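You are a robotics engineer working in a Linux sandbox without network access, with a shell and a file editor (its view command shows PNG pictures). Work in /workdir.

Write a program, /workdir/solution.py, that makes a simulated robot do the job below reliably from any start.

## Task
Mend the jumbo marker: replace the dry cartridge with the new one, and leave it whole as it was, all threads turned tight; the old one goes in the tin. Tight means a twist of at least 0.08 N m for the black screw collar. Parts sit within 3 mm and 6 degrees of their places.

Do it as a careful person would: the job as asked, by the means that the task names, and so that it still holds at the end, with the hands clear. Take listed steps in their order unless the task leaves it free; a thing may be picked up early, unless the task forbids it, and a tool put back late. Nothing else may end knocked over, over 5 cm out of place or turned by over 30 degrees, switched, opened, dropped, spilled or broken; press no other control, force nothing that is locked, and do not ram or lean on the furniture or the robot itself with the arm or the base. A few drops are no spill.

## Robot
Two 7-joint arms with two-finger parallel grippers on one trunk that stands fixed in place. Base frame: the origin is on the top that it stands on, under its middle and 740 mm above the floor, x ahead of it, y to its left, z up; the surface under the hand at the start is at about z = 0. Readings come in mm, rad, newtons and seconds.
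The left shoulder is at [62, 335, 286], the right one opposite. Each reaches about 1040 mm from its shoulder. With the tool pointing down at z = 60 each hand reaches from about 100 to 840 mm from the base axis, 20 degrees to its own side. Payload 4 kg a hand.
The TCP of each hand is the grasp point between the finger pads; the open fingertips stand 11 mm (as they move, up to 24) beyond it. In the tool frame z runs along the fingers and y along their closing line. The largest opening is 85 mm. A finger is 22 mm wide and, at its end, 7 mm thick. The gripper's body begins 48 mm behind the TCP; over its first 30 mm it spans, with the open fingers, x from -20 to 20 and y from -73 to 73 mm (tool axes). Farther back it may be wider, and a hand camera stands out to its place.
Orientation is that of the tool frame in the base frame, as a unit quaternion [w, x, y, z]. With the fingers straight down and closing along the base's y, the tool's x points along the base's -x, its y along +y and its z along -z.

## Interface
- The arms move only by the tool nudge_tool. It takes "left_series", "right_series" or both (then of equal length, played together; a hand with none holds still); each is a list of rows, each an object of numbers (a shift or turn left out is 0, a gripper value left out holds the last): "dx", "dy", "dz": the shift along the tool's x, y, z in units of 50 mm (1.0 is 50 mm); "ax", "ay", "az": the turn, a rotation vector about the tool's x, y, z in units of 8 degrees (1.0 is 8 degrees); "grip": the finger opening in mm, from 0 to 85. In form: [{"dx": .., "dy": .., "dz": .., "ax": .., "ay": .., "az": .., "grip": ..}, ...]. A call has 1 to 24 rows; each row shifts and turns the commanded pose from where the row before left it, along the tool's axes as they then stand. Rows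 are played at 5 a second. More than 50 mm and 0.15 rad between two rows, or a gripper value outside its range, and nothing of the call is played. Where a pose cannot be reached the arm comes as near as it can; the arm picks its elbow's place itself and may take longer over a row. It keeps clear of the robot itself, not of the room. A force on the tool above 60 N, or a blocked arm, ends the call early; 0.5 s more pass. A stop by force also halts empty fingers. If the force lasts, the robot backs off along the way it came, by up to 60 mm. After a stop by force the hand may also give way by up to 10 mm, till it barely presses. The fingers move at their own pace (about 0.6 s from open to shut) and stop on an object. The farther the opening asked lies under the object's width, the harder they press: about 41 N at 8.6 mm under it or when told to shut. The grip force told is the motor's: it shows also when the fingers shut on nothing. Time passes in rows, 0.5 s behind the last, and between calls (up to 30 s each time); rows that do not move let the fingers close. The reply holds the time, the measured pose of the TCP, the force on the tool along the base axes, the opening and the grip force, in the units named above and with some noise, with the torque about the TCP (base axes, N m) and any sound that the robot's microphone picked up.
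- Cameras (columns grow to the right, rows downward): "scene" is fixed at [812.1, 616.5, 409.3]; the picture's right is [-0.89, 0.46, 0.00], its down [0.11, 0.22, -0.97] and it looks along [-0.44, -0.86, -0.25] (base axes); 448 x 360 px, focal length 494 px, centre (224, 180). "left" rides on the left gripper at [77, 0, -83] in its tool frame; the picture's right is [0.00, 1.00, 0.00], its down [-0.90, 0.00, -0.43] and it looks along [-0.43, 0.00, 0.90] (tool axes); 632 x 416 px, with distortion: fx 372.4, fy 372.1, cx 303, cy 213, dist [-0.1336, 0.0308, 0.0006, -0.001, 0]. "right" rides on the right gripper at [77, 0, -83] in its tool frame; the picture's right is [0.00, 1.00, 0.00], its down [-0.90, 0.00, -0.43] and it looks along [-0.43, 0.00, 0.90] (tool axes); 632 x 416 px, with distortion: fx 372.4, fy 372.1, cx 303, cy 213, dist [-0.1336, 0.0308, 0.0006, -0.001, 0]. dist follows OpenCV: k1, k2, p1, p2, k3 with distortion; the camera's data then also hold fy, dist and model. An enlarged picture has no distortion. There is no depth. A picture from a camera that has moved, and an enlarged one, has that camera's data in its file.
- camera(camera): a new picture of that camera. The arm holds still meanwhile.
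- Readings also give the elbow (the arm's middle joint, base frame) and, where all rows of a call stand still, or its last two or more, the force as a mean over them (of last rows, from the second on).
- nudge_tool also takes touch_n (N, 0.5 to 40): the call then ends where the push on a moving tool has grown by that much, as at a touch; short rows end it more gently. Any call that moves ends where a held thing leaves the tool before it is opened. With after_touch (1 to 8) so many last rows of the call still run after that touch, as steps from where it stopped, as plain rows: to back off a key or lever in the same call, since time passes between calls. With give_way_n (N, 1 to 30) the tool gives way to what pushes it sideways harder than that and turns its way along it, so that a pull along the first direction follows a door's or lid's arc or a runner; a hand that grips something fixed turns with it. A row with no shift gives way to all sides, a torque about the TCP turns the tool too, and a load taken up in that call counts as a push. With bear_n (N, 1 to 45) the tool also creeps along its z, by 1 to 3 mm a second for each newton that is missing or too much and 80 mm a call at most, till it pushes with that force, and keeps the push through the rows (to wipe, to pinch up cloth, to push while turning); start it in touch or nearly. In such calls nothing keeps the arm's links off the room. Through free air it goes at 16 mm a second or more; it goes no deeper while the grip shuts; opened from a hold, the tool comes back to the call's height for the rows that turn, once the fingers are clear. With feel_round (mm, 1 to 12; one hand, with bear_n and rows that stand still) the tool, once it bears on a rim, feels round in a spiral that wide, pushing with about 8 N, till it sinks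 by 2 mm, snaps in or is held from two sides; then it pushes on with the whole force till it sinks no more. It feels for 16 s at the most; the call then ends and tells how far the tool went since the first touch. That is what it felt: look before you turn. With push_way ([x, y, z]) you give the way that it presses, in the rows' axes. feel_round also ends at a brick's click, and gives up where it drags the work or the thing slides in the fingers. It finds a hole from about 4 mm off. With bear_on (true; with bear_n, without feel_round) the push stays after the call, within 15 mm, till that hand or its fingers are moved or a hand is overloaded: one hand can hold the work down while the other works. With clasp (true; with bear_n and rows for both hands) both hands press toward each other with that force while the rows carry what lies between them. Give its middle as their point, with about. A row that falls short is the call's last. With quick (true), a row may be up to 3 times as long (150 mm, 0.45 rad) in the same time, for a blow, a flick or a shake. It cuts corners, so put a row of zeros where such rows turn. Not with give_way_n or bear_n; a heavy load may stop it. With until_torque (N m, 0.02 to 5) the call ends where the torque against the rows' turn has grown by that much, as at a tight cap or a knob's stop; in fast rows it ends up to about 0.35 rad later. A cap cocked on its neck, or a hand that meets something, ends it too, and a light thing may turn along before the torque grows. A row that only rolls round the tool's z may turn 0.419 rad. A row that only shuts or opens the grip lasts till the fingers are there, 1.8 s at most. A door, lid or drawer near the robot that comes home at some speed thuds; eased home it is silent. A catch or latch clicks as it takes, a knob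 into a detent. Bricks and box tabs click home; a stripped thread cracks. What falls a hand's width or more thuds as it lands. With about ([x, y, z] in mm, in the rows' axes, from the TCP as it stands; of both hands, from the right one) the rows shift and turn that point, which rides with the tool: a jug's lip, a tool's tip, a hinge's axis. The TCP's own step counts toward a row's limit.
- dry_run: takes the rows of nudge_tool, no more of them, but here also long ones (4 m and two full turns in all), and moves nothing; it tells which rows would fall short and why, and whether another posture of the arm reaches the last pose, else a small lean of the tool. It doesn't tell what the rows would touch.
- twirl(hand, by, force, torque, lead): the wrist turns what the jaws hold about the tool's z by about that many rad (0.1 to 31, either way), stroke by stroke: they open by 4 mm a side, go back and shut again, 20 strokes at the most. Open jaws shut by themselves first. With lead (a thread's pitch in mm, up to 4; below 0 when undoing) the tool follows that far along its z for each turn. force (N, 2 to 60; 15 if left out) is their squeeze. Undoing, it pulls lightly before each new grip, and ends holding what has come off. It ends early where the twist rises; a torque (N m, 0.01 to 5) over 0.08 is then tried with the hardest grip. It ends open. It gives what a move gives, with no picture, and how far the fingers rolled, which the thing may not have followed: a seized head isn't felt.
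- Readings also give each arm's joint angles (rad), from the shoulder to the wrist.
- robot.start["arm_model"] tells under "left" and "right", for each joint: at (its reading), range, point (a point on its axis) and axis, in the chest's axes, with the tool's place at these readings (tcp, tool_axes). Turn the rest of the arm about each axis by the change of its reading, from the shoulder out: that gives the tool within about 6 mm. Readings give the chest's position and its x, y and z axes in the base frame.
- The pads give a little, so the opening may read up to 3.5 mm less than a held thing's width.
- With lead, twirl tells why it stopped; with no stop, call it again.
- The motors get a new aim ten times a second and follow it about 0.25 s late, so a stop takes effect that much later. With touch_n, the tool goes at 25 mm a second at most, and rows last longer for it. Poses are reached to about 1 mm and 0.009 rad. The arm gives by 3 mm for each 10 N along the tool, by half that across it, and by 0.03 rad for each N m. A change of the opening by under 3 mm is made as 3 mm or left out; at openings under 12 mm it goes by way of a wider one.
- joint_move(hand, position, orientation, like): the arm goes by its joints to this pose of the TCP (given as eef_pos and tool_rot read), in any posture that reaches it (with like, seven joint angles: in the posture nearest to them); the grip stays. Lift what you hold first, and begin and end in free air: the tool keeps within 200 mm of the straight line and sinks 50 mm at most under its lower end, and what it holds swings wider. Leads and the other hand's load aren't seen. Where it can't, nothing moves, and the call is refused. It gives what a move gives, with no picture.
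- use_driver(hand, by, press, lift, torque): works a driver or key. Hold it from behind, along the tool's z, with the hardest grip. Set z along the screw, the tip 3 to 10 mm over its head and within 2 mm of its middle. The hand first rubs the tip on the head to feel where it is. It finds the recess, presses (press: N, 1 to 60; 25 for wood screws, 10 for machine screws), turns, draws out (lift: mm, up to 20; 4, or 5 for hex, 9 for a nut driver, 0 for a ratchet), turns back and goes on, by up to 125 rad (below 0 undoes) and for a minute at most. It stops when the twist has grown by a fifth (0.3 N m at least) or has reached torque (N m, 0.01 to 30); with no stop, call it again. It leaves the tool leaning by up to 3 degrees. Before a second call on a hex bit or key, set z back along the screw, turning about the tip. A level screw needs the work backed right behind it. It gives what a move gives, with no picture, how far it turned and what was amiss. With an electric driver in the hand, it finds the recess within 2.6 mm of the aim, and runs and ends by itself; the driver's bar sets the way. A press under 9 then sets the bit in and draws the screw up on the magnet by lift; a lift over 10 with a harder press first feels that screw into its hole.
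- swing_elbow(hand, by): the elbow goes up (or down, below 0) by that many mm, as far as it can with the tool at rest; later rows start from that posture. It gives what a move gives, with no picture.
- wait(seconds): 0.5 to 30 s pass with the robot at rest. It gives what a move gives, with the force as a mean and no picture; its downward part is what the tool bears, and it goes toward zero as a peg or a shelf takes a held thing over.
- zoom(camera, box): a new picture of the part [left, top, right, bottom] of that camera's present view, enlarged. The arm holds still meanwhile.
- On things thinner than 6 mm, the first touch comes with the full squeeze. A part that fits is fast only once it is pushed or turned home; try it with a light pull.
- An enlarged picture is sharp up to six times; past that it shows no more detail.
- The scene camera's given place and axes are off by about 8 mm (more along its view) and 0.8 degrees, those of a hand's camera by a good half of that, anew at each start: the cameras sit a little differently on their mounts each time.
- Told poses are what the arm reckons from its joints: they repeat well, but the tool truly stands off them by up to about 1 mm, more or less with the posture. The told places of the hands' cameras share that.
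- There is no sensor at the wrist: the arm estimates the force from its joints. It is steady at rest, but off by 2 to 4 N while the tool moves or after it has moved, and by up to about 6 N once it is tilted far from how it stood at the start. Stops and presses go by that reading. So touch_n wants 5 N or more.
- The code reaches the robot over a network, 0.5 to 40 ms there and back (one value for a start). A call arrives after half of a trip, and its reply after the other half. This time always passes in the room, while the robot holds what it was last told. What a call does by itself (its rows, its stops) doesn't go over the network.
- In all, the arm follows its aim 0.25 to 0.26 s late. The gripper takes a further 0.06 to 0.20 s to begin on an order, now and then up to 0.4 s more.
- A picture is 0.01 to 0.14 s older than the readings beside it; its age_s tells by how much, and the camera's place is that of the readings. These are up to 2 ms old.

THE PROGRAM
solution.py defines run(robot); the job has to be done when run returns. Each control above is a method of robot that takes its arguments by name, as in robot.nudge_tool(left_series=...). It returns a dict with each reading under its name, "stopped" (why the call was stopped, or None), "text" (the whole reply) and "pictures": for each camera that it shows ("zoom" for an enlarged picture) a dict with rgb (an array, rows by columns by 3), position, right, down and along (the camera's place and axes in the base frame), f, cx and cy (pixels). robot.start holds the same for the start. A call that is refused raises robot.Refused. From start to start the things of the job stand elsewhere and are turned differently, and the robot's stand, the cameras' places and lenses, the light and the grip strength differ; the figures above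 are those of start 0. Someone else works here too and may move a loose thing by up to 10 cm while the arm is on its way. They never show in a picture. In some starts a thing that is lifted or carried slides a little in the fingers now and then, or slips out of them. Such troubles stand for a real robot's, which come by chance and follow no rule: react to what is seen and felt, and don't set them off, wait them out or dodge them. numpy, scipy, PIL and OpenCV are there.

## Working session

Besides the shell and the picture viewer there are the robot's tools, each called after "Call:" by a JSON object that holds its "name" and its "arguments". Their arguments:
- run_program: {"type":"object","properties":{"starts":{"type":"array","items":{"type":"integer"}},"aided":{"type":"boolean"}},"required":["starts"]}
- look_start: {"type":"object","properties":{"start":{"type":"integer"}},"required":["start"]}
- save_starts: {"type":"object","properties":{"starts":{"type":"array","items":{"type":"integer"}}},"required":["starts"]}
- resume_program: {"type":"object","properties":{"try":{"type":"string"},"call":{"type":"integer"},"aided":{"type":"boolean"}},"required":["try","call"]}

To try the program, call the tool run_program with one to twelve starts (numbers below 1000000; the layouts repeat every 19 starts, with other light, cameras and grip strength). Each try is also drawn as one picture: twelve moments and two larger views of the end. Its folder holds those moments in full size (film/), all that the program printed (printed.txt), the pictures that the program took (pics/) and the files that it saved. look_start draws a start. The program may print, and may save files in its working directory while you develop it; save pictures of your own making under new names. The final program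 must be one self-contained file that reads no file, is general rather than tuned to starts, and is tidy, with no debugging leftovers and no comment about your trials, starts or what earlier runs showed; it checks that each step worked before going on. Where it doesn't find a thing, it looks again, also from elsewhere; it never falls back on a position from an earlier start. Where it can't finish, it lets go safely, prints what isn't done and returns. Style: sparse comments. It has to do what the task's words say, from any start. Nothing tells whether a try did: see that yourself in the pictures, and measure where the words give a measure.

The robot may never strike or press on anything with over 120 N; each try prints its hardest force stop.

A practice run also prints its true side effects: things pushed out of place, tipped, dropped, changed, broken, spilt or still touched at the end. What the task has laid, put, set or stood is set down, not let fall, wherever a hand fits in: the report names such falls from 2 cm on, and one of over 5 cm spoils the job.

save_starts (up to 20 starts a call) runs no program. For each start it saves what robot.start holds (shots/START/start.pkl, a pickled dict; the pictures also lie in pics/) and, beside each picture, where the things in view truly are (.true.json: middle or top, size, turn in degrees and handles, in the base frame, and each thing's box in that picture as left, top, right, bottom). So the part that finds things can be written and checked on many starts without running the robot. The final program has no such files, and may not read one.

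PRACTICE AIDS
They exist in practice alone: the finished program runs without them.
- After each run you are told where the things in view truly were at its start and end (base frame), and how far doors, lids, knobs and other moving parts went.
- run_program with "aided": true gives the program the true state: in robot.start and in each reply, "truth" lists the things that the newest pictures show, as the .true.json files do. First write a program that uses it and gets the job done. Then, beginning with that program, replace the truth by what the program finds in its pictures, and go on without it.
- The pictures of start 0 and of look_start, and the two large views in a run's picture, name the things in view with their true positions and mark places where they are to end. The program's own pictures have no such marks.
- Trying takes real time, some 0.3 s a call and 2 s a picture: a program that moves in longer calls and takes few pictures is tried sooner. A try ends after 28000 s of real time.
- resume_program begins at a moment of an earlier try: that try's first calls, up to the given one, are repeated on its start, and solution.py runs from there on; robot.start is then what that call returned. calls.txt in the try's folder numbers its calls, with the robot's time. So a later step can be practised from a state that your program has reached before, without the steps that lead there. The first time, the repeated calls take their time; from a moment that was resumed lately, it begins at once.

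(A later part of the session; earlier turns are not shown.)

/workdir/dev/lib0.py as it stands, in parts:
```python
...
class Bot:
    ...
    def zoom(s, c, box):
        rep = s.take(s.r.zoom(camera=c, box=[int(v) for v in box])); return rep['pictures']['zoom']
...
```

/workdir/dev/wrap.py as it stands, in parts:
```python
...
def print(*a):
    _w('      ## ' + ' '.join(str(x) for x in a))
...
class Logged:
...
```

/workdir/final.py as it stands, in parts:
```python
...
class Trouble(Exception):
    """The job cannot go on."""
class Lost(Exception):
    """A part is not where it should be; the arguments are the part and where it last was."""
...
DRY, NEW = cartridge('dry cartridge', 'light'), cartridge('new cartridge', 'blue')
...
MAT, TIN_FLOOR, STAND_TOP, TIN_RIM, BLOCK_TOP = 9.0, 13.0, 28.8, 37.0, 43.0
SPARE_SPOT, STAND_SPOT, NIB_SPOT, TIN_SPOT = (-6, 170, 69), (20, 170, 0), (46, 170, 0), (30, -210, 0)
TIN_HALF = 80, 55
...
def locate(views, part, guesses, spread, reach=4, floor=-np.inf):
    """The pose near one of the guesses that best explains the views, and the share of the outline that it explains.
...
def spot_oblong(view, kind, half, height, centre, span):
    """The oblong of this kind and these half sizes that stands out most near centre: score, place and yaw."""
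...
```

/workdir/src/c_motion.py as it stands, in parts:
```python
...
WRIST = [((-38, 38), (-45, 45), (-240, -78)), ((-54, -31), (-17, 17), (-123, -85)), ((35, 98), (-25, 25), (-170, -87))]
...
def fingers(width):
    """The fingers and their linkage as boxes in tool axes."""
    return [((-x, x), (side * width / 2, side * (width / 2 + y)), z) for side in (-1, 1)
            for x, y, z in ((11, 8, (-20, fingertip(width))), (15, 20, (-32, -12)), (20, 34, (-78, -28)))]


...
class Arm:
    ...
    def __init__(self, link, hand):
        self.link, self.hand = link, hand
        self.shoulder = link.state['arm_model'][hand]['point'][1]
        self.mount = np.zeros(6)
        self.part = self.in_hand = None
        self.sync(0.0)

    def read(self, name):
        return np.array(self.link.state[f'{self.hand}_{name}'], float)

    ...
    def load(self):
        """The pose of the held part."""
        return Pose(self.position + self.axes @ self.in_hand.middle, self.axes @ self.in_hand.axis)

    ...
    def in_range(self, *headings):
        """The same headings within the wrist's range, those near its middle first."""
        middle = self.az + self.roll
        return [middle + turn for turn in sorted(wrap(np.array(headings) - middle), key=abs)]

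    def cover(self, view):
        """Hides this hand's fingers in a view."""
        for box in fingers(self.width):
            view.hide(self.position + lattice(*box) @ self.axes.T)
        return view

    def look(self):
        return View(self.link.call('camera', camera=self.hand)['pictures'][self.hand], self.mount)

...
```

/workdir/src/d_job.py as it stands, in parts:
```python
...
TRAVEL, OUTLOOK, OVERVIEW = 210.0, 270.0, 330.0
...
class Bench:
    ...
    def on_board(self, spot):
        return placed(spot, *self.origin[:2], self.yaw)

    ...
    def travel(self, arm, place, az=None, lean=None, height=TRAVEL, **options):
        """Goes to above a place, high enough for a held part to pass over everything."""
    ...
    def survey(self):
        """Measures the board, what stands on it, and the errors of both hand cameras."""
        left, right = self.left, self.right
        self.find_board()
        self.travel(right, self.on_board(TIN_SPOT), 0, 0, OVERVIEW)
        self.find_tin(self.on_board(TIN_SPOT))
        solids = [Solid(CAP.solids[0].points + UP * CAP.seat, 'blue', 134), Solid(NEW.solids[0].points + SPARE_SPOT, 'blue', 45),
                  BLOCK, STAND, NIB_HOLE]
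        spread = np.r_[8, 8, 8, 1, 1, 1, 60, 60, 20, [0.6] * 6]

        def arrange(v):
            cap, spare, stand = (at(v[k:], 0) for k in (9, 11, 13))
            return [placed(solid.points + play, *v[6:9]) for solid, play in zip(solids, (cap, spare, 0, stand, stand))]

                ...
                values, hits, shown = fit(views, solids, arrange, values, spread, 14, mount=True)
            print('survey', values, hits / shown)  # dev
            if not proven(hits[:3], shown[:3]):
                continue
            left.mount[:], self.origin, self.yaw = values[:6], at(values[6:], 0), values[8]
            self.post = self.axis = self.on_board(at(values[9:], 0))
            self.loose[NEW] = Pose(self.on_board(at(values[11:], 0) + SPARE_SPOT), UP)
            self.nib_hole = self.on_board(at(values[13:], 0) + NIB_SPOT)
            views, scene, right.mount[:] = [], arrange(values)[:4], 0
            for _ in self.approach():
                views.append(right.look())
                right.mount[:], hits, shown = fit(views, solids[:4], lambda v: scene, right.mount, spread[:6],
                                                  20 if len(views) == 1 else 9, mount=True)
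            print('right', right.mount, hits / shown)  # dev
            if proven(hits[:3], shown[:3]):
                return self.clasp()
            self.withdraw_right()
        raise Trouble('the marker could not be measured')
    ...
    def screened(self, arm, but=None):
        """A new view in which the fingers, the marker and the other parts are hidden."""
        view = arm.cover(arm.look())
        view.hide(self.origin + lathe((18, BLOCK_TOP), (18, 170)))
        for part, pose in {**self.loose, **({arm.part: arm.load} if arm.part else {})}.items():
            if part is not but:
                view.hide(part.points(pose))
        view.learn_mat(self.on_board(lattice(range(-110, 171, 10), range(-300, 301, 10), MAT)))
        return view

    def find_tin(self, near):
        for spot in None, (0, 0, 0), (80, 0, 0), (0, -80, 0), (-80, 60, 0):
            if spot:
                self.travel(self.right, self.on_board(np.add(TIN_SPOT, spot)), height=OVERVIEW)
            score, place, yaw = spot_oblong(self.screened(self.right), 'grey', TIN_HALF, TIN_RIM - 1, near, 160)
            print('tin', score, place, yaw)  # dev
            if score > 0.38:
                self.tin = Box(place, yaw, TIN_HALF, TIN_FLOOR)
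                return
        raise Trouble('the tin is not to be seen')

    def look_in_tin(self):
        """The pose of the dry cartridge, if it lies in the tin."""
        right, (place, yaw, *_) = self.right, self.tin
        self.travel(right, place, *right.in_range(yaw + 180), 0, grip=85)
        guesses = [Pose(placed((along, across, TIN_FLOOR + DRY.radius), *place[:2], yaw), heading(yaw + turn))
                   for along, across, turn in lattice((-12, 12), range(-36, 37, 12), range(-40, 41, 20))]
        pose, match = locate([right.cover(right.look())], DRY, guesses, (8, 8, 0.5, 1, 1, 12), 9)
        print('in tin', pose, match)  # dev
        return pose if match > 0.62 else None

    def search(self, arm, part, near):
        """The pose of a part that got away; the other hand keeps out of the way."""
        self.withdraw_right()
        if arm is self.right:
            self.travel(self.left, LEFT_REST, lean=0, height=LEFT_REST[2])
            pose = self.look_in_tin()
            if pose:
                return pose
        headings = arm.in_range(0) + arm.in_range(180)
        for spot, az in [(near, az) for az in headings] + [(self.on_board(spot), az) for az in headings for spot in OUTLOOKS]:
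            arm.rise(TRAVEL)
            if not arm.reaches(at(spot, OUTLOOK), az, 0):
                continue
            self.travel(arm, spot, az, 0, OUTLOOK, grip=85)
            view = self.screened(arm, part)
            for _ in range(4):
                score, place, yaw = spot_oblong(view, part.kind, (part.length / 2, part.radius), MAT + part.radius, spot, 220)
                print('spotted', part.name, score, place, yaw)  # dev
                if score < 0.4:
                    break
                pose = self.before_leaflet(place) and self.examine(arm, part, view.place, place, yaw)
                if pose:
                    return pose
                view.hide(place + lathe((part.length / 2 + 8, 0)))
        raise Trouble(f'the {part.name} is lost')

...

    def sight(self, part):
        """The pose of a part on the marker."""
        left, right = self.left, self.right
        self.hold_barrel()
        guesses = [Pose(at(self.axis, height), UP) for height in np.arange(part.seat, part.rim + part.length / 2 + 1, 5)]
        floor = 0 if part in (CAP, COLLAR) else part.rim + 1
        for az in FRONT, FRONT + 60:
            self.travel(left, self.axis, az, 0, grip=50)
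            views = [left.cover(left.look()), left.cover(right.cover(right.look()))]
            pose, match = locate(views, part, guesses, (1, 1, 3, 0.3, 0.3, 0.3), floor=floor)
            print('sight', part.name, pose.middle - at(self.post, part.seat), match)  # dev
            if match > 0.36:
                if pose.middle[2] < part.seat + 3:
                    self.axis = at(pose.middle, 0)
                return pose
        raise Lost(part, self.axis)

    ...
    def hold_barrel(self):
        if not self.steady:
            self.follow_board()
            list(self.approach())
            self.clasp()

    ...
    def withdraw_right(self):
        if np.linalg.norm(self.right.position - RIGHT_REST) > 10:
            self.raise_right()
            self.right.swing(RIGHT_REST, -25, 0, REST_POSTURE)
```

View /workdir/check_410.png

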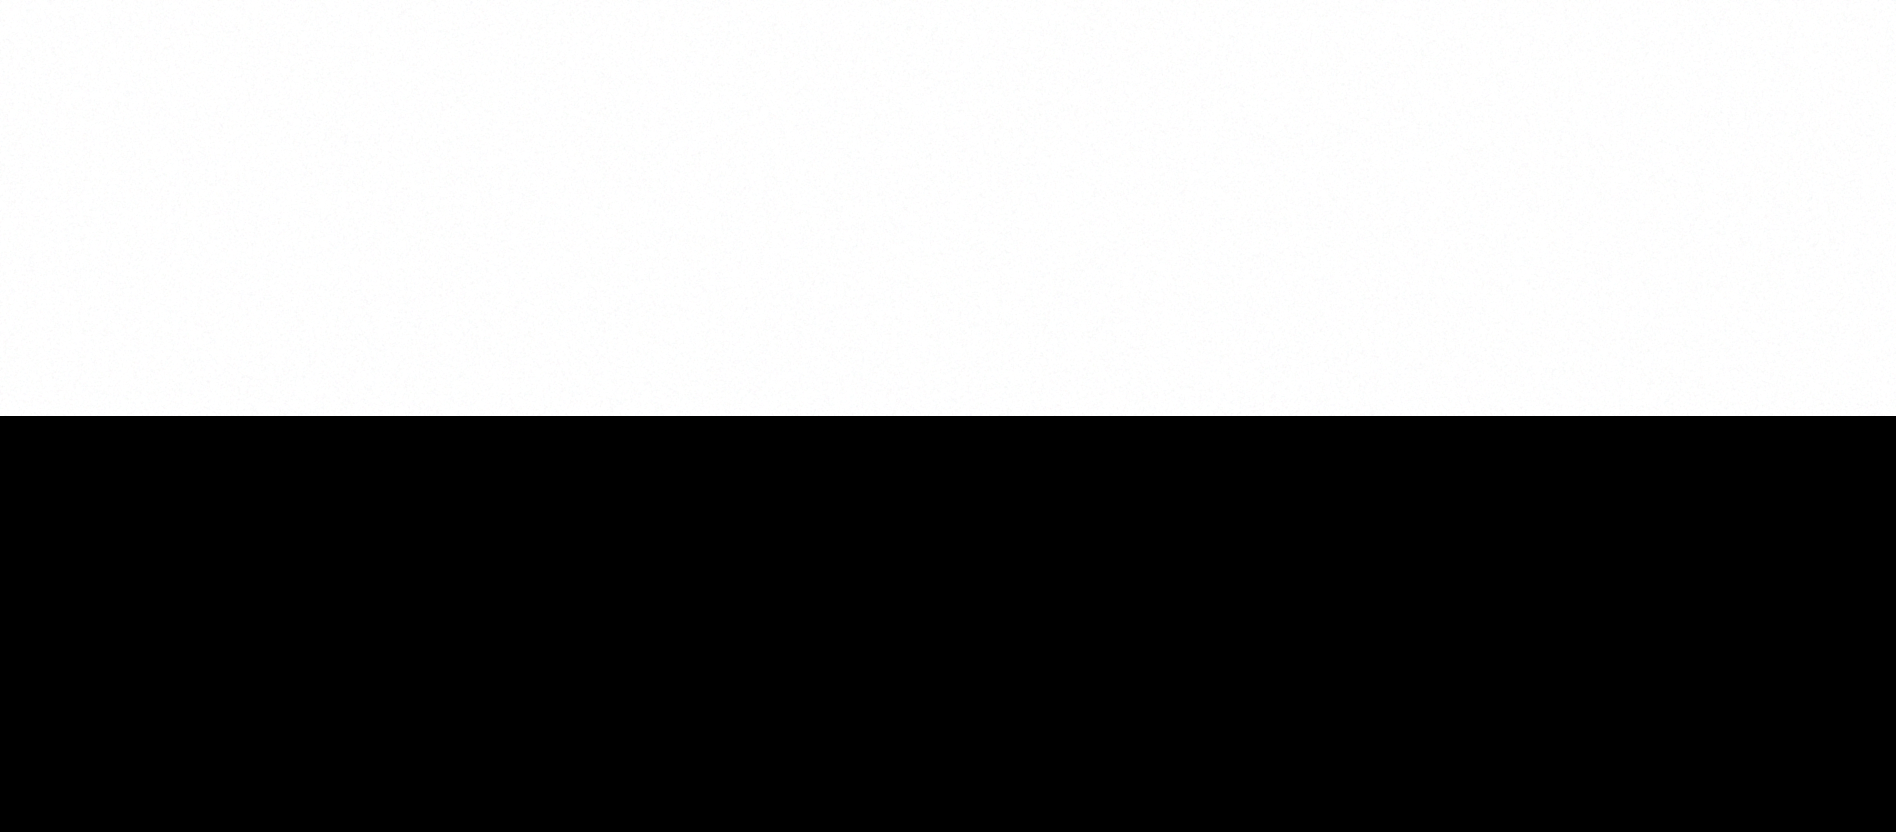

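```bash
cd /workdir; python3 -B - <<'E'
import glob, numpy as np, cv2
for f in sorted(glob.glob('runs/057_start410/pics/*.png')):
    a=cv2.imread(f); print(f, a.mean().round(1), a.std().round(1))
from multiprocessing import Pool
def st(f):
    a=cv2.imread(f,cv2.IMREAD_REDUCED_GRAYSCALE_4); return f,float(a.mean()),float(a.std())
fs=glob.glob('runs/*/pics/*.png')+glob.glob('shots/*/pics/*.png')
r=[st(f) for f in fs]
print(len(r),'pictures; lowest contrast:')
for x in sorted(r,key=lambda x:x[2])[:16]: print(x[0],round(x[1],1),round(x[2],1))
E
cat runs/057_start410/pics/002_right.json; echo; cat runs/057_start410/pics/000_right.json; cat runs/057_start410/calls.txt
```

```text
runs/057_start410/pics/000_left.png 156.0 46.9
runs/057_start410/pics/000_right.png 254.1 1.3
runs/057_start410/pics/000_scene.png 121.7 53.6
runs/057_start410/pics/002_right.png 254.1 1.3
runs/057_start410/pics/004_right.png 254.1 1.3
runs/057_start410/pics/006_right.png 254.1 1.3
runs/057_start410/pics/009_right.png 254.1 1.3
runs/057_start410/pics/011_right.png 254.1 1.3
11687 pictures; lowest contrast:
runs/057_start410/pics/000_right.png 254.0 1.0
runs/057_start410/pics/002_right.png 254.0 1.0
runs/057_start410/pics/011_right.png 254.0 1.0
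runs/057_start410/pics/006_right.png 254.0 1.0
runs/057_start410/pics/004_right.png 254.0 1.0
runs/057_start410/pics/009_right.png 254.0 1.0
runs/022_start1/pics/016_zoom.png 100.5 15.6
runs/041_start14/pics/675_zoom.png 83.1 18.0
runs/040_start17/pics/544_left.png 82.8 18.0
runs/041_start55/pics/341_left.png 81.6 18.0
runs/042_start310/pics/333_left.png 72.3 18.5
runs/032_start36/pics/484_left.png 85.2 18.6
runs/042_start310/pics/000_left.png 84.2 19.0
runs/001_start0/pics/006_zoom.png 92.0 19.0
runs/032_start9/pics/620_zoom.png 135.2 19.0
runs/041_start14/pics/670_zoom.png 83.1 19.1
{"position": [400.3, -163.6, 413.6], "right": [0.001, 1.0, 0.0016], "down": [0.9037, -0.0015, 0.4281], "along": [0.4282, 0.0011, -0.9037], "f": 372.4, "cx": 303.0, "cy": 213.0, "fy": 372.1, "dist": [-0.1336, 0.0308, 0.0006, -0.001, 0], "model": "radial", "age_s": 0.119}
{"position": [282.3, -108.8, 460.2], "right": [0.0009, 1.0, -0.0001], "down": [0.9025, -0.0009, 0.4306], "along": [0.4306, -0.0005, -0.9025], "f": 372.4, "cx": 303.0, "cy": 213.0, "fy": 372.1, "dist": [-0.1336, 0.0308, 0.0006, -0.001, 0], "model": "radial", "age_s": 0.118}1 1.6 s nudge_tool
2 1.6 s camera
3 2.4 s nudge_tool
4 2.4 s camera
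5 3.7 s nudge_tool
6 3.8 s camera
7 5.8 s nudge_tool
8 5.8 s camera
9 8.2 s nudge_tool
10 8.3 s camera
11 9.1 s nudge_tool
12 9.9 s nudge_tool
```

Call:
{"name": "save_starts", "arguments": {"starts": [410]}}

```text
shots/410: start.pkl, pics/000_scene.true.json, pics/000_right.true.json, pics/000_left.true.json
```

View /workdir/runs/057_start410/film.png

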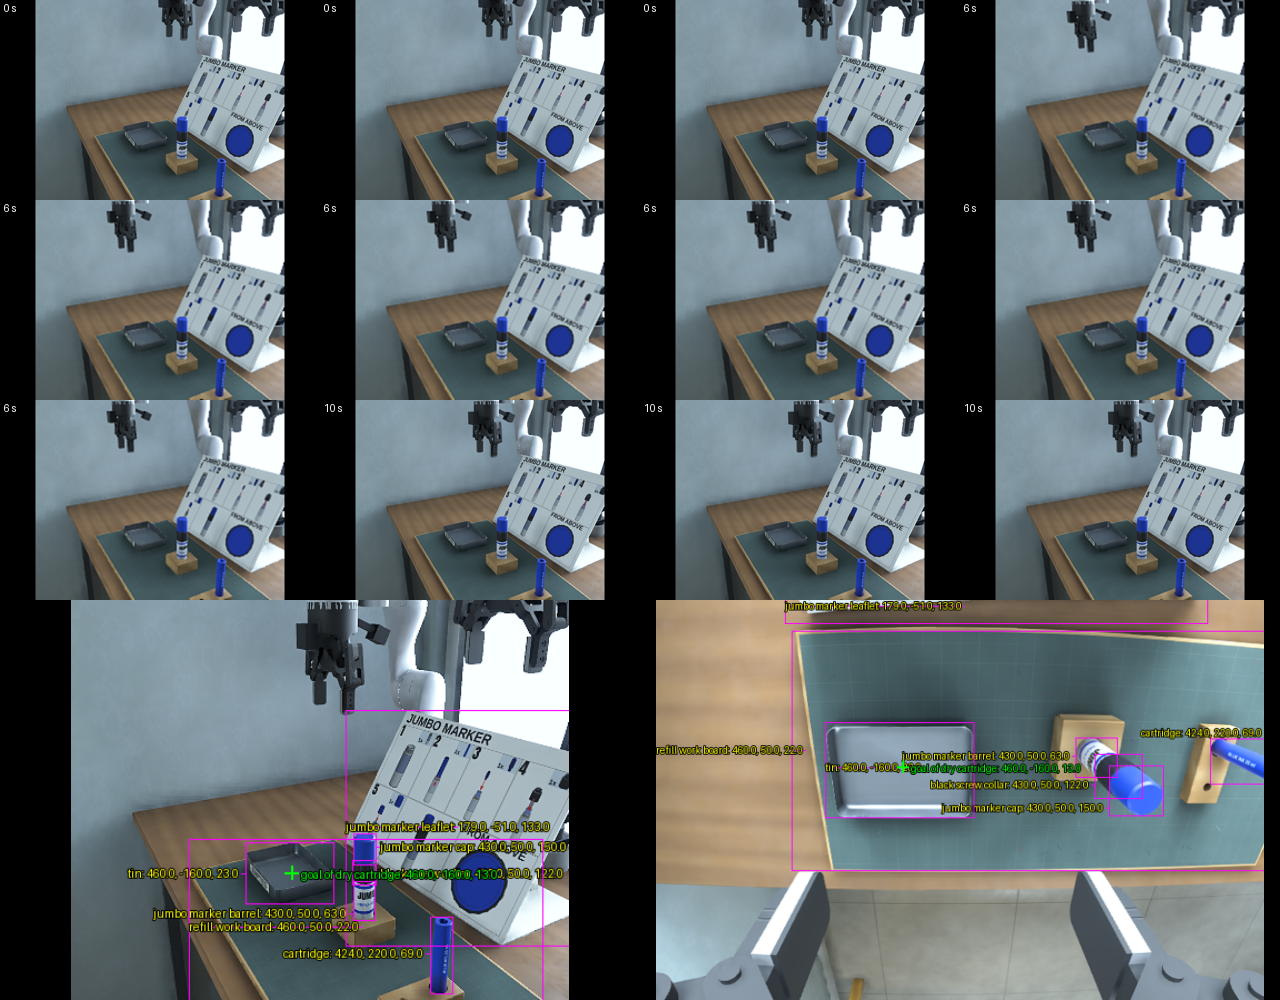

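```bash
cd /workdir; python3 -B - <<'E'
import pickle, numpy as np
s=pickle.load(open('shots/410/start.pkl','rb'))
for k,p in s['pictures'].items(): print(k, p['rgb'].mean().round(1), p['rgb'].std().round(1))
E
cat > solution.py <<'E'
def run(robot):
    def show(tag, p):
        print(tag, p['rgb'].mean().round(1), p['rgb'].std().round(1))
    for k, p in robot.start['pictures'].items():
        show('start ' + k, p)
    for _ in range(3):
        r = robot.camera(camera='right')
        show('right', r['pictures']['right'])
        print('  ', r['text'][:200])
        show('zoom', robot.zoom(camera='right', box=[0, 0, 632, 416])['pictures']['zoom'])
        print(robot.wait(seconds=15)['clock'])
E
```

```text
scene 121.7 53.6
right 254.1 1.3
left 156.0 46.9
```

Call:
{"name": "resume_program", "arguments": {"try": "057_start410", "call": 10}}

```text
start 410: the program ran to its end; ended at 55 s after 9 calls; force stops 0; side effects: none; picture: runs/059_start410/film.png
truly, at the start (base frame, mm): cartridge middle [424.0, 220.0, 69.0], turned 90.0 degrees; black screw collar middle [430.0, 50.0, 122.0], turned 90.0 degrees; jumbo marker cap middle [430.0, 50.0, 150.0], turned 90.0 degrees; tin top [460.0, -160.0, 13.0], turned 90.0 degrees; jumbo marker leaflet middle [179.0, -51.0, 133.0], turned 94.0 degrees; jumbo marker barrel middle [430.0, 50.0, 63.0], turned 90.0 degrees; tin middle [460.0, -160.0, 23.0], turned 90.0 degrees; refill work board middle [460.0, 50.0, 22.0], turned 90.0 degrees
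truly, at the end (base frame, mm): cartridge middle [424.0, 220.0, 69.0], turned 90.0 degrees; black screw collar middle [430.0, 50.0, 122.0], turned 90.0 degrees; jumbo marker cap middle [430.0, 50.0, 150.0], turned 90.0 degrees; tin top [460.0, -160.0, 13.0], turned 90.0 degrees; jumbo marker barrel middle [430.0, 50.0, 63.0], turned 90.0 degrees; tin middle [460.0, -160.0, 23.0], turned 90.0 degrees; jumbo marker leaflet middle [179.0, -51.0, 133.0], turned 94.0 degrees; refill work board middle [460.0, 50.0, 22.0], turned 90.0 degrees
start right 254.1 1.3
right 254.1 1.3
   taken
zoom 254.1 1.3
23.8
right 254.1 1.3
   taken
zoom 254.1 1.3
39.4
right 254.1 1.3
   taken
zoom 254.1 1.3
54.9
```

```bash
cd /workdir; cp solution.py probe_blank.py; cp final.py solution.py; md5sum solution.py final.py
```

```text
c2f85023f30382d798233fed8cb4f4cb  solution.py
c2f85023f30382d798233fed8cb4f4cb  final.py
```

Call:
{"name": "save_starts", "arguments": {"starts": [600,601,602,603,604,605,606,607,608,609,610,611,612,613,614,615,616,617,618,619]}}

```text
shots/600: start.pkl, pics/000_scene.true.json, pics/000_right.true.json, pics/000_left.true.json
shots/601: start.pkl, pics/000_scene.true.json, pics/000_right.true.json, pics/000_left.true.json
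shots/602: start.pkl, pics/000_scene.true.json, pics/000_right.true.json, pics/000_left.true.json
shots/603: start.pkl, pics/000_scene.true.json, pics/000_right.true.json, pics/000_left.true.json
shots/604: start.pkl, pics/000_scene.true.json, pics/000_right.true.json, pics/000_left.true.json
shots/605: start.pkl, pics/000_scene.true.json, pics/000_right.true.json, pics/000_left.true.json
shots/606: start.pkl, pics/000_scene.true.json, pics/000_right.true.json, pics/000_left.true.json
shots/607: start.pkl, pics/000_scene.true.json, pics/000_right.true.json, pics/000_left.true.json
shots/608: start.pkl, pics/000_scene.true.json, pics/000_right.true.json, pics/000_left.true.json
shots/609: start.pkl, pics/000_scene.true.json, pics/000_right.true.json, pics/000_left.true.json
shots/610: start.pkl, pics/000_scene.true.json, pics/000_right.true.json, pics/000_left.true.json
shots/611: start.pkl, pics/000_scene.true.json, pics/000_right.true.json, pics/000_left.true.json
shots/612: start.pkl, pics/000_scene.true.json, pics/000_right.true.json, pics/000_left.true.json
shots/613: start.pkl, pics/000_scene.true.json, pics/000_right.true.json, pics/000_left.true.json
shots/614: start.pkl, pics/000_scene.true.json, pics/000_right.true.json, pics/000_left.true.json
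shots/615: start.pkl, pics/000_scene.true.json, pics/000_right.true.json, pics/000_left.true.json
shots/616: start.pkl, pics/000_scene.true.json, pics/000_right.true.json, pics/000_left.true.json
shots/617: start.pkl, pics/000_scene.true.json, pics/000_right.true.json, pics/000_left.true.json
shots/618: start.pkl, pics/000_scene.true.json, pics/000_right.true.json, pics/000_left.true.json
shots/619: start.pkl, pics/000_scene.true.json, pics/000_right.true.json, pics/000_left.true.json
```

Call:
{"name": "save_starts", "arguments": {"starts": [620,621,622,623,624,625,626,627,628,629,630,631,632,633,634,635,636,637,638,639]}}

```text
shots/620: start.pkl, pics/000_scene.true.json, pics/000_right.true.json, pics/000_left.true.json
shots/621: start.pkl, pics/000_scene.true.json, pics/000_right.true.json, pics/000_left.true.json
shots/622: start.pkl, pics/000_scene.true.json, pics/000_right.true.json, pics/000_left.true.json
shots/623: start.pkl, pics/000_scene.true.json, pics/000_right.true.json, pics/000_left.true.json
shots/624: start.pkl, pics/000_scene.true.json, pics/000_right.true.json, pics/000_left.true.json
start 625: the simulator could not run this start; take another
shots/626: start.pkl, pics/000_scene.true.json, pics/000_right.true.json, pics/000_left.true.json
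shots/627: start.pkl, pics/000_scene.true.json, pics/000_right.true.json, pics/000_left.true.json
shots/628: start.pkl, pics/000_scene.true.json, pics/000_right.true.json, pics/000_left.true.json
shots/629: start.pkl, pics/000_scene.true.json, pics/000_right.true.json, pics/000_left.true.json
shots/630: start.pkl, pics/000_scene.true.json, pics/000_right.true.json, pics/000_left.true.json
shots/631: start.pkl, pics/000_scene.true.json, pics/000_right.true.json, pics/000_left.true.json
shots/632: start.pkl, pics/000_scene.true.json, pics/000_right.true.json, pics/000_left.true.json
shots/633: start.pkl, pics/000_scene.true.json, pics/000_right.true.json, pics/000_left.true.json
shots/634: start.pkl, pics/000_scene.true.json, pics/000_right.true.json, pics/000_left.true.json
shots/635: start.pkl, pics/000_scene.true.json, pics/000_right.true.json, pics/000_left.true.json
shots/636: start.pkl, pics/000_scene.true.json, pics/000_right.true.json, pics/000_left.true.json
shots/637: start.pkl, pics/000_scene.true.json, pics/000_right.true.json, pics/000_left.true.json
shots/638: start.pkl, pics/000_scene.true.json, pics/000_right.true.json, pics/000_left.true.json
shots/639: start.pkl, pics/000_scene.true.json, pics/000_right.true.json, pics/000_left.true.json
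```

Call:
{"name": "save_starts", "arguments": {"starts": [640,641,642,643,644,645,646,647,648,649,650,651,652,653,654,655,656,657,658,659]}}

```text
shots/640: start.pkl, pics/000_scene.true.json, pics/000_right.true.json, pics/000_left.true.json
shots/641: start.pkl, pics/000_scene.true.json, pics/000_right.true.json, pics/000_left.true.json
shots/642: start.pkl, pics/000_scene.true.json, pics/000_right.true.json, pics/000_left.true.json
shots/643: start.pkl, pics/000_scene.true.json, pics/000_right.true.json, pics/000_left.true.json
shots/644: start.pkl, pics/000_scene.true.json, pics/000_right.true.json, pics/000_left.true.json
shots/645: start.pkl, pics/000_scene.true.json, pics/000_right.true.json, pics/000_left.true.json
shots/646: start.pkl, pics/000_scene.true.json, pics/000_right.true.json, pics/000_left.true.json
shots/647: start.pkl, pics/000_scene.true.json, pics/000_right.true.json, pics/000_left.true.json
shots/648: start.pkl, pics/000_scene.true.json, pics/000_right.true.json, pics/000_left.true.json
shots/649: start.pkl, pics/000_scene.true.json, pics/000_right.true.json, pics/000_left.true.json
shots/650: start.pkl, pics/000_scene.true.json, pics/000_right.true.json, pics/000_left.true.json
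shots/651: start.pkl, pics/000_scene.true.json, pics/000_right.true.json, pics/000_left.true.json
shots/652: start.pkl, pics/000_scene.true.json, pics/000_right.true.json, pics/000_left.true.json
shots/653: start.pkl, pics/000_scene.true.json, pics/000_right.true.json, pics/000_left.true.json
shots/654: start.pkl, pics/000_scene.true.json, pics/000_right.true.json, pics/000_left.true.json
shots/655: start.pkl, pics/000_scene.true.json, pics/000_right.true.json, pics/000_left.true.json
shots/656: start.pkl, pics/000_scene.true.json, pics/000_right.true.json, pics/000_left.true.json
shots/657: start.pkl, pics/000_scene.true.json, pics/000_right.true.json, pics/000_left.true.json
shots/658: start.pkl, pics/000_scene.true.json, pics/000_right.true.json, pics/000_left.true.json
shots/659: start.pkl, pics/000_scene.true.json, pics/000_right.true.json, pics/000_left.true.json
```

```bash
cd /workdir; python3 -B - <<'E'
import glob, re, cv2
seen={}
for f in glob.glob('shots/*/pics/000_*.png')+glob.glob('runs/*/pics/000_*.png'):
    s=int(re.search(r'(?:shots/|start)(\d+)/',f).group(1)); a=cv2.imread(f,0)
    seen[s,f.split('_')[-1][:-4]]=a.std()
print(len({s for s,_ in seen}),'starts; lowest contrast:',[(k,round(float(v),1)) for k,v in sorted(seen.items(),key=lambda x:x[1])[:6]])
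E
```

```text
214 starts; lowest contrast: [((410, 'right'), 1.4), ((310, 'left'), 19.4), ((25, 'left'), 20.4), ((109, 'left'), 20.9), ((17, 'right'), 21.5), ((14, 'left'), 21.6)]
```

```bash
cd /workdir; cp -r src old/src_v2g; cp final.py old/final_c2f8.py
python3 - <<'E'
def edit(p, pairs):
    s=open(p).read()
    for old,new in pairs:
        assert s.count(old)==1,(p,old,s.count(old))
        s=s.replace(old,new)
    open(p,'w').write(s)
edit('src/c_motion.py',[
("""        self.mount = np.zeros(6)
""","""        self.blind = link.state['pictures'][hand]['rgb'].std() < 5
        self.mount = np.zeros(6)
"""),
('''    def cover(self, view):
        """Hides this hand's fingers in a view."""
        for box in fingers(self.width):
''','''    def cover(self, view, wrist=False):
        """Hides this hand's fingers, and its wrist if asked, in a view."""
        for box in fingers(self.width) + (WRIST if wrist else []):
''')])
edit('src/d_job.py',[
("""            views, scene, right.mount[:] = [], arrange(values)[:4], 0
""","""            if right.blind:
                return self.hold_barrel()
            views, scene, right.mount[:] = [], arrange(values)[:4], 0
"""),
("""        for part, pose in {**self.loose, **({arm.part: arm.load} if arm.part else {})}.items():
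""","""        for part, pose in {**self.loose, **{each.part: each.load for each in self.link.arms if each.part}}.items():
"""),
("""    def find_tin(self, near):
        for spot in None, (0, 0, 0), (80, 0, 0), (0, -80, 0), (-80, 60, 0):
            if spot:
                self.travel(self.right, self.on_board(np.add(TIN_SPOT, spot)), height=OVERVIEW)
            score, place, yaw = spot_oblong(self.screened(self.right), 'grey', TIN_HALF, TIN_RIM - 1, near, 160)
""",'''    def tin_views(self, but=None):
        """Views of the tin's end of the board, from one place after another; by the left camera if the right is blind."""
        left, right = self.left, self.right
        if right.blind:
            for az in left.in_range(*self.yaw + np.array([180, 225, 270])):
                self.travel(left, self.on_board((30, 0, 0)), az, 0, OVERVIEW, grip=85)
                yield right.cover(self.screened(left, but), wrist=True)
            return
        for spot in None, (0, 0, 0), (80, 0, 0), (0, -80, 0), (-80, 60, 0):
            if spot:
                self.travel(right, self.on_board(np.add(TIN_SPOT, spot)), height=OVERVIEW)
            yield self.screened(right, but)

    def find_tin(self, near):
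        for view in self.tin_views():
            score, place, yaw = spot_oblong(view, 'grey', TIN_HALF, TIN_RIM - 1, near, 160)
'''),
("locate([right.cover(right.look())], DRY, guesses","locate([next(self.tin_views(DRY))], DRY, guesses"),
('''the other hand keeps out of the way."""
        self.withdraw_right()
''','''the other hand keeps out of the way."""
        if arm.blind:
            raise Trouble(f'the {part.name} got away, and the {arm.hand} camera shows nothing')
        self.withdraw_right()
'''),
('''    def sight(self, part):
        """The pose of a part on the marker."""
        left, right = self.left, self.right
''','''    def side_view(self):
        """A second view of the marker: by the right camera or, if that is blind, by the left one turned about it."""
        left, right = self.left, self.right
        if not right.blind:
            return left.cover(right.cover(right.look()))
        self.travel(left, self.axis, left.az + 120)
        return left.cover(left.look())

    def sight(self, part):
        """The pose of a part on the marker."""
        left = self.left
'''),
("views = [left.cover(left.look()), left.cover(right.cover(right.look()))]","views = [left.cover(left.look()), self.side_view()]"),
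("""        left, right = self.left, self.right
        views = [left.look()] + ([left.cover(right.cover(right.look()))] if from_side else [])
""","""        left, from_side = self.left, from_side and not self.right.blind
        views = [left.look()] + ([self.side_view()] if from_side else [])
""")])
E
cat src/*.py | grep -v '# dev$' > final.py; python3 -m py_compile final.py; diff old/final_c2f8.py final.py | grep -c '^[<>]'; grep -n "# dev$" src/*.py | cut -c1-170
cat > dev/blind.py <<'E'

_init = Lost.__init__
def _traced(self, *a):
    _init(self, *a)
    print('LOST', a[0].name, a[1], ' < '.join(f'{f.name}:{f.lineno}' for f in traceback.extract_stack()[-9:-1][::-1]))
Lost.__init__ = _traced
_eat = Logged.eat
def _blank(s, rep, line):
    pics = dict(rep.get('pictures') or {})
    if 'right' in pics:
        pics['right'] = {**pics['right'], 'rgb': np.full_like(pics['right']['rgb'], 254)}
        rep['pictures'] = pics
    return _eat(s, rep, line)
Logged.eat = _blank
E
cat src/*.py dev/wrap.py dev/blind.py > solution.py; python3 -m py_compile solution.py && echo ok
```

```text
48
src/d_job.py:132:            print('survey', values, hits / shown)  # dev
src/d_job.py:146:            print('right', right.mount, hits / shown)  # dev
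src/d_job.py:159:        print('board', values - (*self.origin[:2], self.yaw), found[0] / found[1])  # dev
src/d_job.py:196:            print('tin', score, place, yaw)  # dev
src/d_job.py:209:        print('in tin', pose, match)  # dev
src/d_job.py:231:                print('spotted', part.name, score, place, yaw)  # dev
src/d_job.py:268:        print('examined', pose, match)  # dev
src/d_job.py:278:        print('votes', votes.ravel(), pose, match)  # dev
src/d_job.py:299:            print('sight', part.name, pose.middle - at(self.post, part.seat), match)  # dev
src/d_job.py:314:        print('inspect', left.part.name, pose.middle - middle, np.degrees(pose.axis[:2]), match)  # dev
src/d_job.py:355:        print('reseat', left.position[2] - pulled, sunk)  # dev
src/e_job.py:33:                print('lost', lost.args[0].name, lost.args[1])  # dev
src/e_job.py:102:        print('refind', part.name, pose.middle - last.middle, match)  # dev
ok
```

Call:
{"name": "run_program", "arguments": {"starts": [410,17,2,7,18,5], "aided": true}}

```text
start 410: the program ran to its end; ended at 622 s after 441 calls; force stops 0; side effects: none; picture: runs/063_start410/film.png
truly, at the start (base frame, mm): cartridge middle [424.0, 220.0, 69.0], turned 90.0 degrees; black screw collar middle [430.0, 50.0, 122.0], turned 90.0 degrees; jumbo marker cap middle [430.0, 50.0, 150.0], turned 90.0 degrees; tin top [460.0, -160.0, 13.0], turned 90.0 degrees; jumbo marker leaflet middle [179.0, -51.0, 133.0], turned 94.0 degrees; jumbo marker barrel middle [430.0, 50.0, 63.0], turned 90.0 degrees; tin middle [460.0, -160.0, 23.0], turned 90.0 degrees; refill work board middle [460.0, 50.0, 22.0], turned 90.0 degrees
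truly, at the end (base frame, mm): black screw collar middle [431.0, 50.0, 122.0], turned 78.0 degrees; jumbo marker cap middle [431.0, 50.0, 150.0], turned 0.0 degrees; dry cartridge middle [459.0, -154.0, 23.0], turned 22.0 degrees; tin top [461.0, -160.0, 13.0], turned 90.0 degrees; jumbo marker barrel middle [431.0, 50.0, 63.0], turned 77.0 degrees; tin middle [461.0, -160.0, 23.0], turned 90.0 degrees; refill work board middle [461.0, 50.0, 22.0], turned 90.0 degrees; jumbo marker leaflet middle [179.0, -51.0, 133.0], turned 94.0 degrees

start 17: the program ran to its end; ended at 614 s after 412 calls; force stops 0; side effects: none; picture: runs/063_start17/film.png
truly, at the start (base frame, mm): cartridge middle [491.0, 174.0, 69.0], turned 45.0 degrees; black screw collar middle [375.0, 49.0, 122.0], turned 45.0 degrees; jumbo marker cap middle [375.0, 49.0, 150.0], turned 45.0 degrees; tin top [247.0, -120.0, 13.0], turned 45.0 degrees; jumbo marker leaflet middle [273.0, 299.0, 133.0], turned 43.0 degrees; jumbo marker barrel middle [375.0, 49.0, 63.0], turned 45.0 degrees; tin middle [247.0, -120.0, 23.0], turned 45.0 degrees; refill work board middle [396.0, 28.0, 22.0], turned 45.0 degrees
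truly, at the end (base frame, mm): black screw collar middle [375.0, 49.0, 122.0], turned 31.0 degrees; jumbo marker cap middle [375.0, 49.0, 150.0], turned 35.0 degrees; dry cartridge middle [251.0, -121.0, 23.0], turned -25.0 degrees; tin top [247.0, -121.0, 13.0], turned 45.0 degrees; jumbo marker barrel middle [375.0, 49.0, 63.0], turned 32.0 degrees; refill work board middle [396.0, 28.0, 22.0], turned 45.0 degrees; tin middle [247.0, -121.0, 23.0], turned 45.0 degrees; jumbo marker leaflet middle [273.0, 299.0, 133.0], turned 43.0 degrees

start 2: the program ran to its end; ended at 596 s after 411 calls; force stops 0; side effects: none; picture: runs/063_start2/film.png
truly, at the start (base frame, mm): cartridge middle [474.0, 170.0, 69.0], turned 90.0 degrees; black screw collar middle [480.0, 0.0, 122.0], turned 90.0 degrees; jumbo marker cap middle [480.0, 0.0, 150.0], turned 90.0 degrees; tin top [510.0, -210.0, 13.0], turned 90.0 degrees; jumbo marker barrel middle [480.0, 0.0, 63.0], turned 90.0 degrees; tin middle [510.0, -210.0, 23.0], turned 90.0 degrees; refill work board middle [510.0, 0.0, 22.0], turned 90.0 degrees; jumbo marker leaflet middle [231.0, -30.0, 133.0], turned 88.0 degrees
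truly, at the end (base frame, mm): black screw collar middle [480.0, -1.0, 122.0], turned 90.0 degrees; jumbo marker cap middle [480.0, -1.0, 150.0], turned 0.0 degrees; dry cartridge middle [511.0, -209.0, 23.0], turned 18.0 degrees; tin top [510.0, -210.0, 13.0], turned 90.0 degrees; jumbo marker barrel middle [480.0, -1.0, 63.0], turned 90.0 degrees; tin middle [510.0, -210.0, 23.0], turned 90.0 degrees; refill work board middle [510.0, 0.0, 22.0], turned 90.0 degrees; jumbo marker leaflet middle [231.0, -30.0, 133.0], turned 88.0 degrees

start 7: the program ran to its end; ended at 615 s after 432 calls; force stops 0; side effects: none; picture: runs/063_start7/film.png
truly, at the start (base frame, mm): cartridge middle [474.0, 170.0, 69.0], turned 90.0 degrees; black screw collar middle [480.0, 0.0, 122.0], turned 90.0 degrees; jumbo marker cap middle [480.0, 0.0, 150.0], turned 90.0 degrees; tin top [510.0, -210.0, 13.0], turned 90.0 degrees; jumbo marker barrel middle [480.0, 0.0, 63.0], turned 90.0 degrees; jumbo marker leaflet middle [229.0, -17.0, 133.0], turned 88.0 degrees; refill work board middle [510.0, 0.0, 22.0], turned 90.0 degrees; tin middle [510.0, -210.0, 23.0], turned 90.0 degrees
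truly, at the end (base frame, mm): black screw collar middle [481.0, -1.0, 122.0], turned 90.0 degrees; jumbo marker cap middle [481.0, -1.0, 150.0], turned 0.0 degrees; dry cartridge middle [513.0, -209.0, 23.0], turned 18.0 degrees; tin top [510.0, -210.0, 13.0], turned 90.0 degrees; jumbo marker barrel middle [481.0, -1.0, 63.0], turned 91.0 degrees; tin middle [510.0, -210.0, 23.0], turned 90.0 degrees; refill work board middle [511.0, -1.0, 22.0], turned 90.0 degrees; jumbo marker leaflet middle [229.0, -17.0, 133.0], turned 88.0 degrees

start 18: the program ran to its end; ended at 585 s after 406 calls; force stops 0; side effects: none; picture: runs/063_start18/film.png
truly, at the start (base frame, mm): cartridge middle [424.0, 120.0, 69.0], turned 90.0 degrees; black screw collar middle [430.0, -50.0, 122.0], turned 90.0 degrees; jumbo marker cap middle [430.0, -50.0, 150.0], turned 90.0 degrees; tin top [460.0, -260.0, 13.0], turned 90.0 degrees; tin middle [460.0, -260.0, 23.0], turned 90.0 degrees; jumbo marker barrel middle [430.0, -50.0, 63.0], turned 90.0 degrees; jumbo marker leaflet middle [180.0, 2.0, 133.0], turned 92.0 degrees; refill work board middle [460.0, -50.0, 22.0], turned 90.0 degrees
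truly, at the end (base frame, mm): black screw collar middle [431.0, -51.0, 122.0], turned 90.0 degrees; jumbo marker cap middle [431.0, -51.0, 150.0], turned 0.0 degrees; dry cartridge middle [461.0, -257.0, 23.0], turned 18.0 degrees; tin top [460.0, -260.0, 13.0], turned 90.0 degrees; jumbo marker barrel middle [431.0, -51.0, 63.0], turned 90.0 degrees; tin middle [460.0, -260.0, 23.0], turned 90.0 degrees; refill work board middle [460.0, -50.0, 22.0], turned 90.0 degrees; jumbo marker leaflet middle [180.0, 2.0, 133.0], turned 92.0 degrees

start 5: the program ran to its end; ended at 628 s after 439 calls; force stops 0; side effects: none; picture: runs/063_start5/film.png
truly, at the start (base frame, mm): cartridge middle [424.0, 220.0, 69.0], turned 90.0 degrees; black screw collar middle [430.0, 50.0, 122.0], turned 90.0 degrees; jumbo marker cap middle [430.0, 50.0, 150.0], turned 90.0 degrees; tin top [460.0, -160.0, 13.0], turned 90.0 degrees; tin middle [460.0, -160.0, 23.0], turned 90.0 degrees; jumbo marker barrel middle [430.0, 50.0, 63.0], turned 90.0 degrees; refill work board middle [460.0, 50.0, 22.0], turned 90.0 degrees; jumbo marker leaflet middle [183.0, 52.0, 133.0], turned 92.0 degrees
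truly, at the end (base frame, mm): black screw collar middle [431.0, 50.0, 122.0], turned 90.0 degrees; jumbo marker cap middle [431.0, 50.0, 150.0], turned 0.0 degrees; dry cartridge middle [463.0, -154.0, 23.0], turned 18.0 degrees; tin top [460.0, -160.0, 13.0], turned 90.0 degrees; jumbo marker barrel middle [431.0, 50.0, 63.0], turned 90.0 degrees; tin middle [460.0, -160.0, 23.0], turned 90.0 degrees; refill work board middle [460.0, 50.0, 22.0], turned 90.0 degrees; jumbo marker leaflet middle [183.0, 52.0, 133.0], turned 92.0 degrees
```

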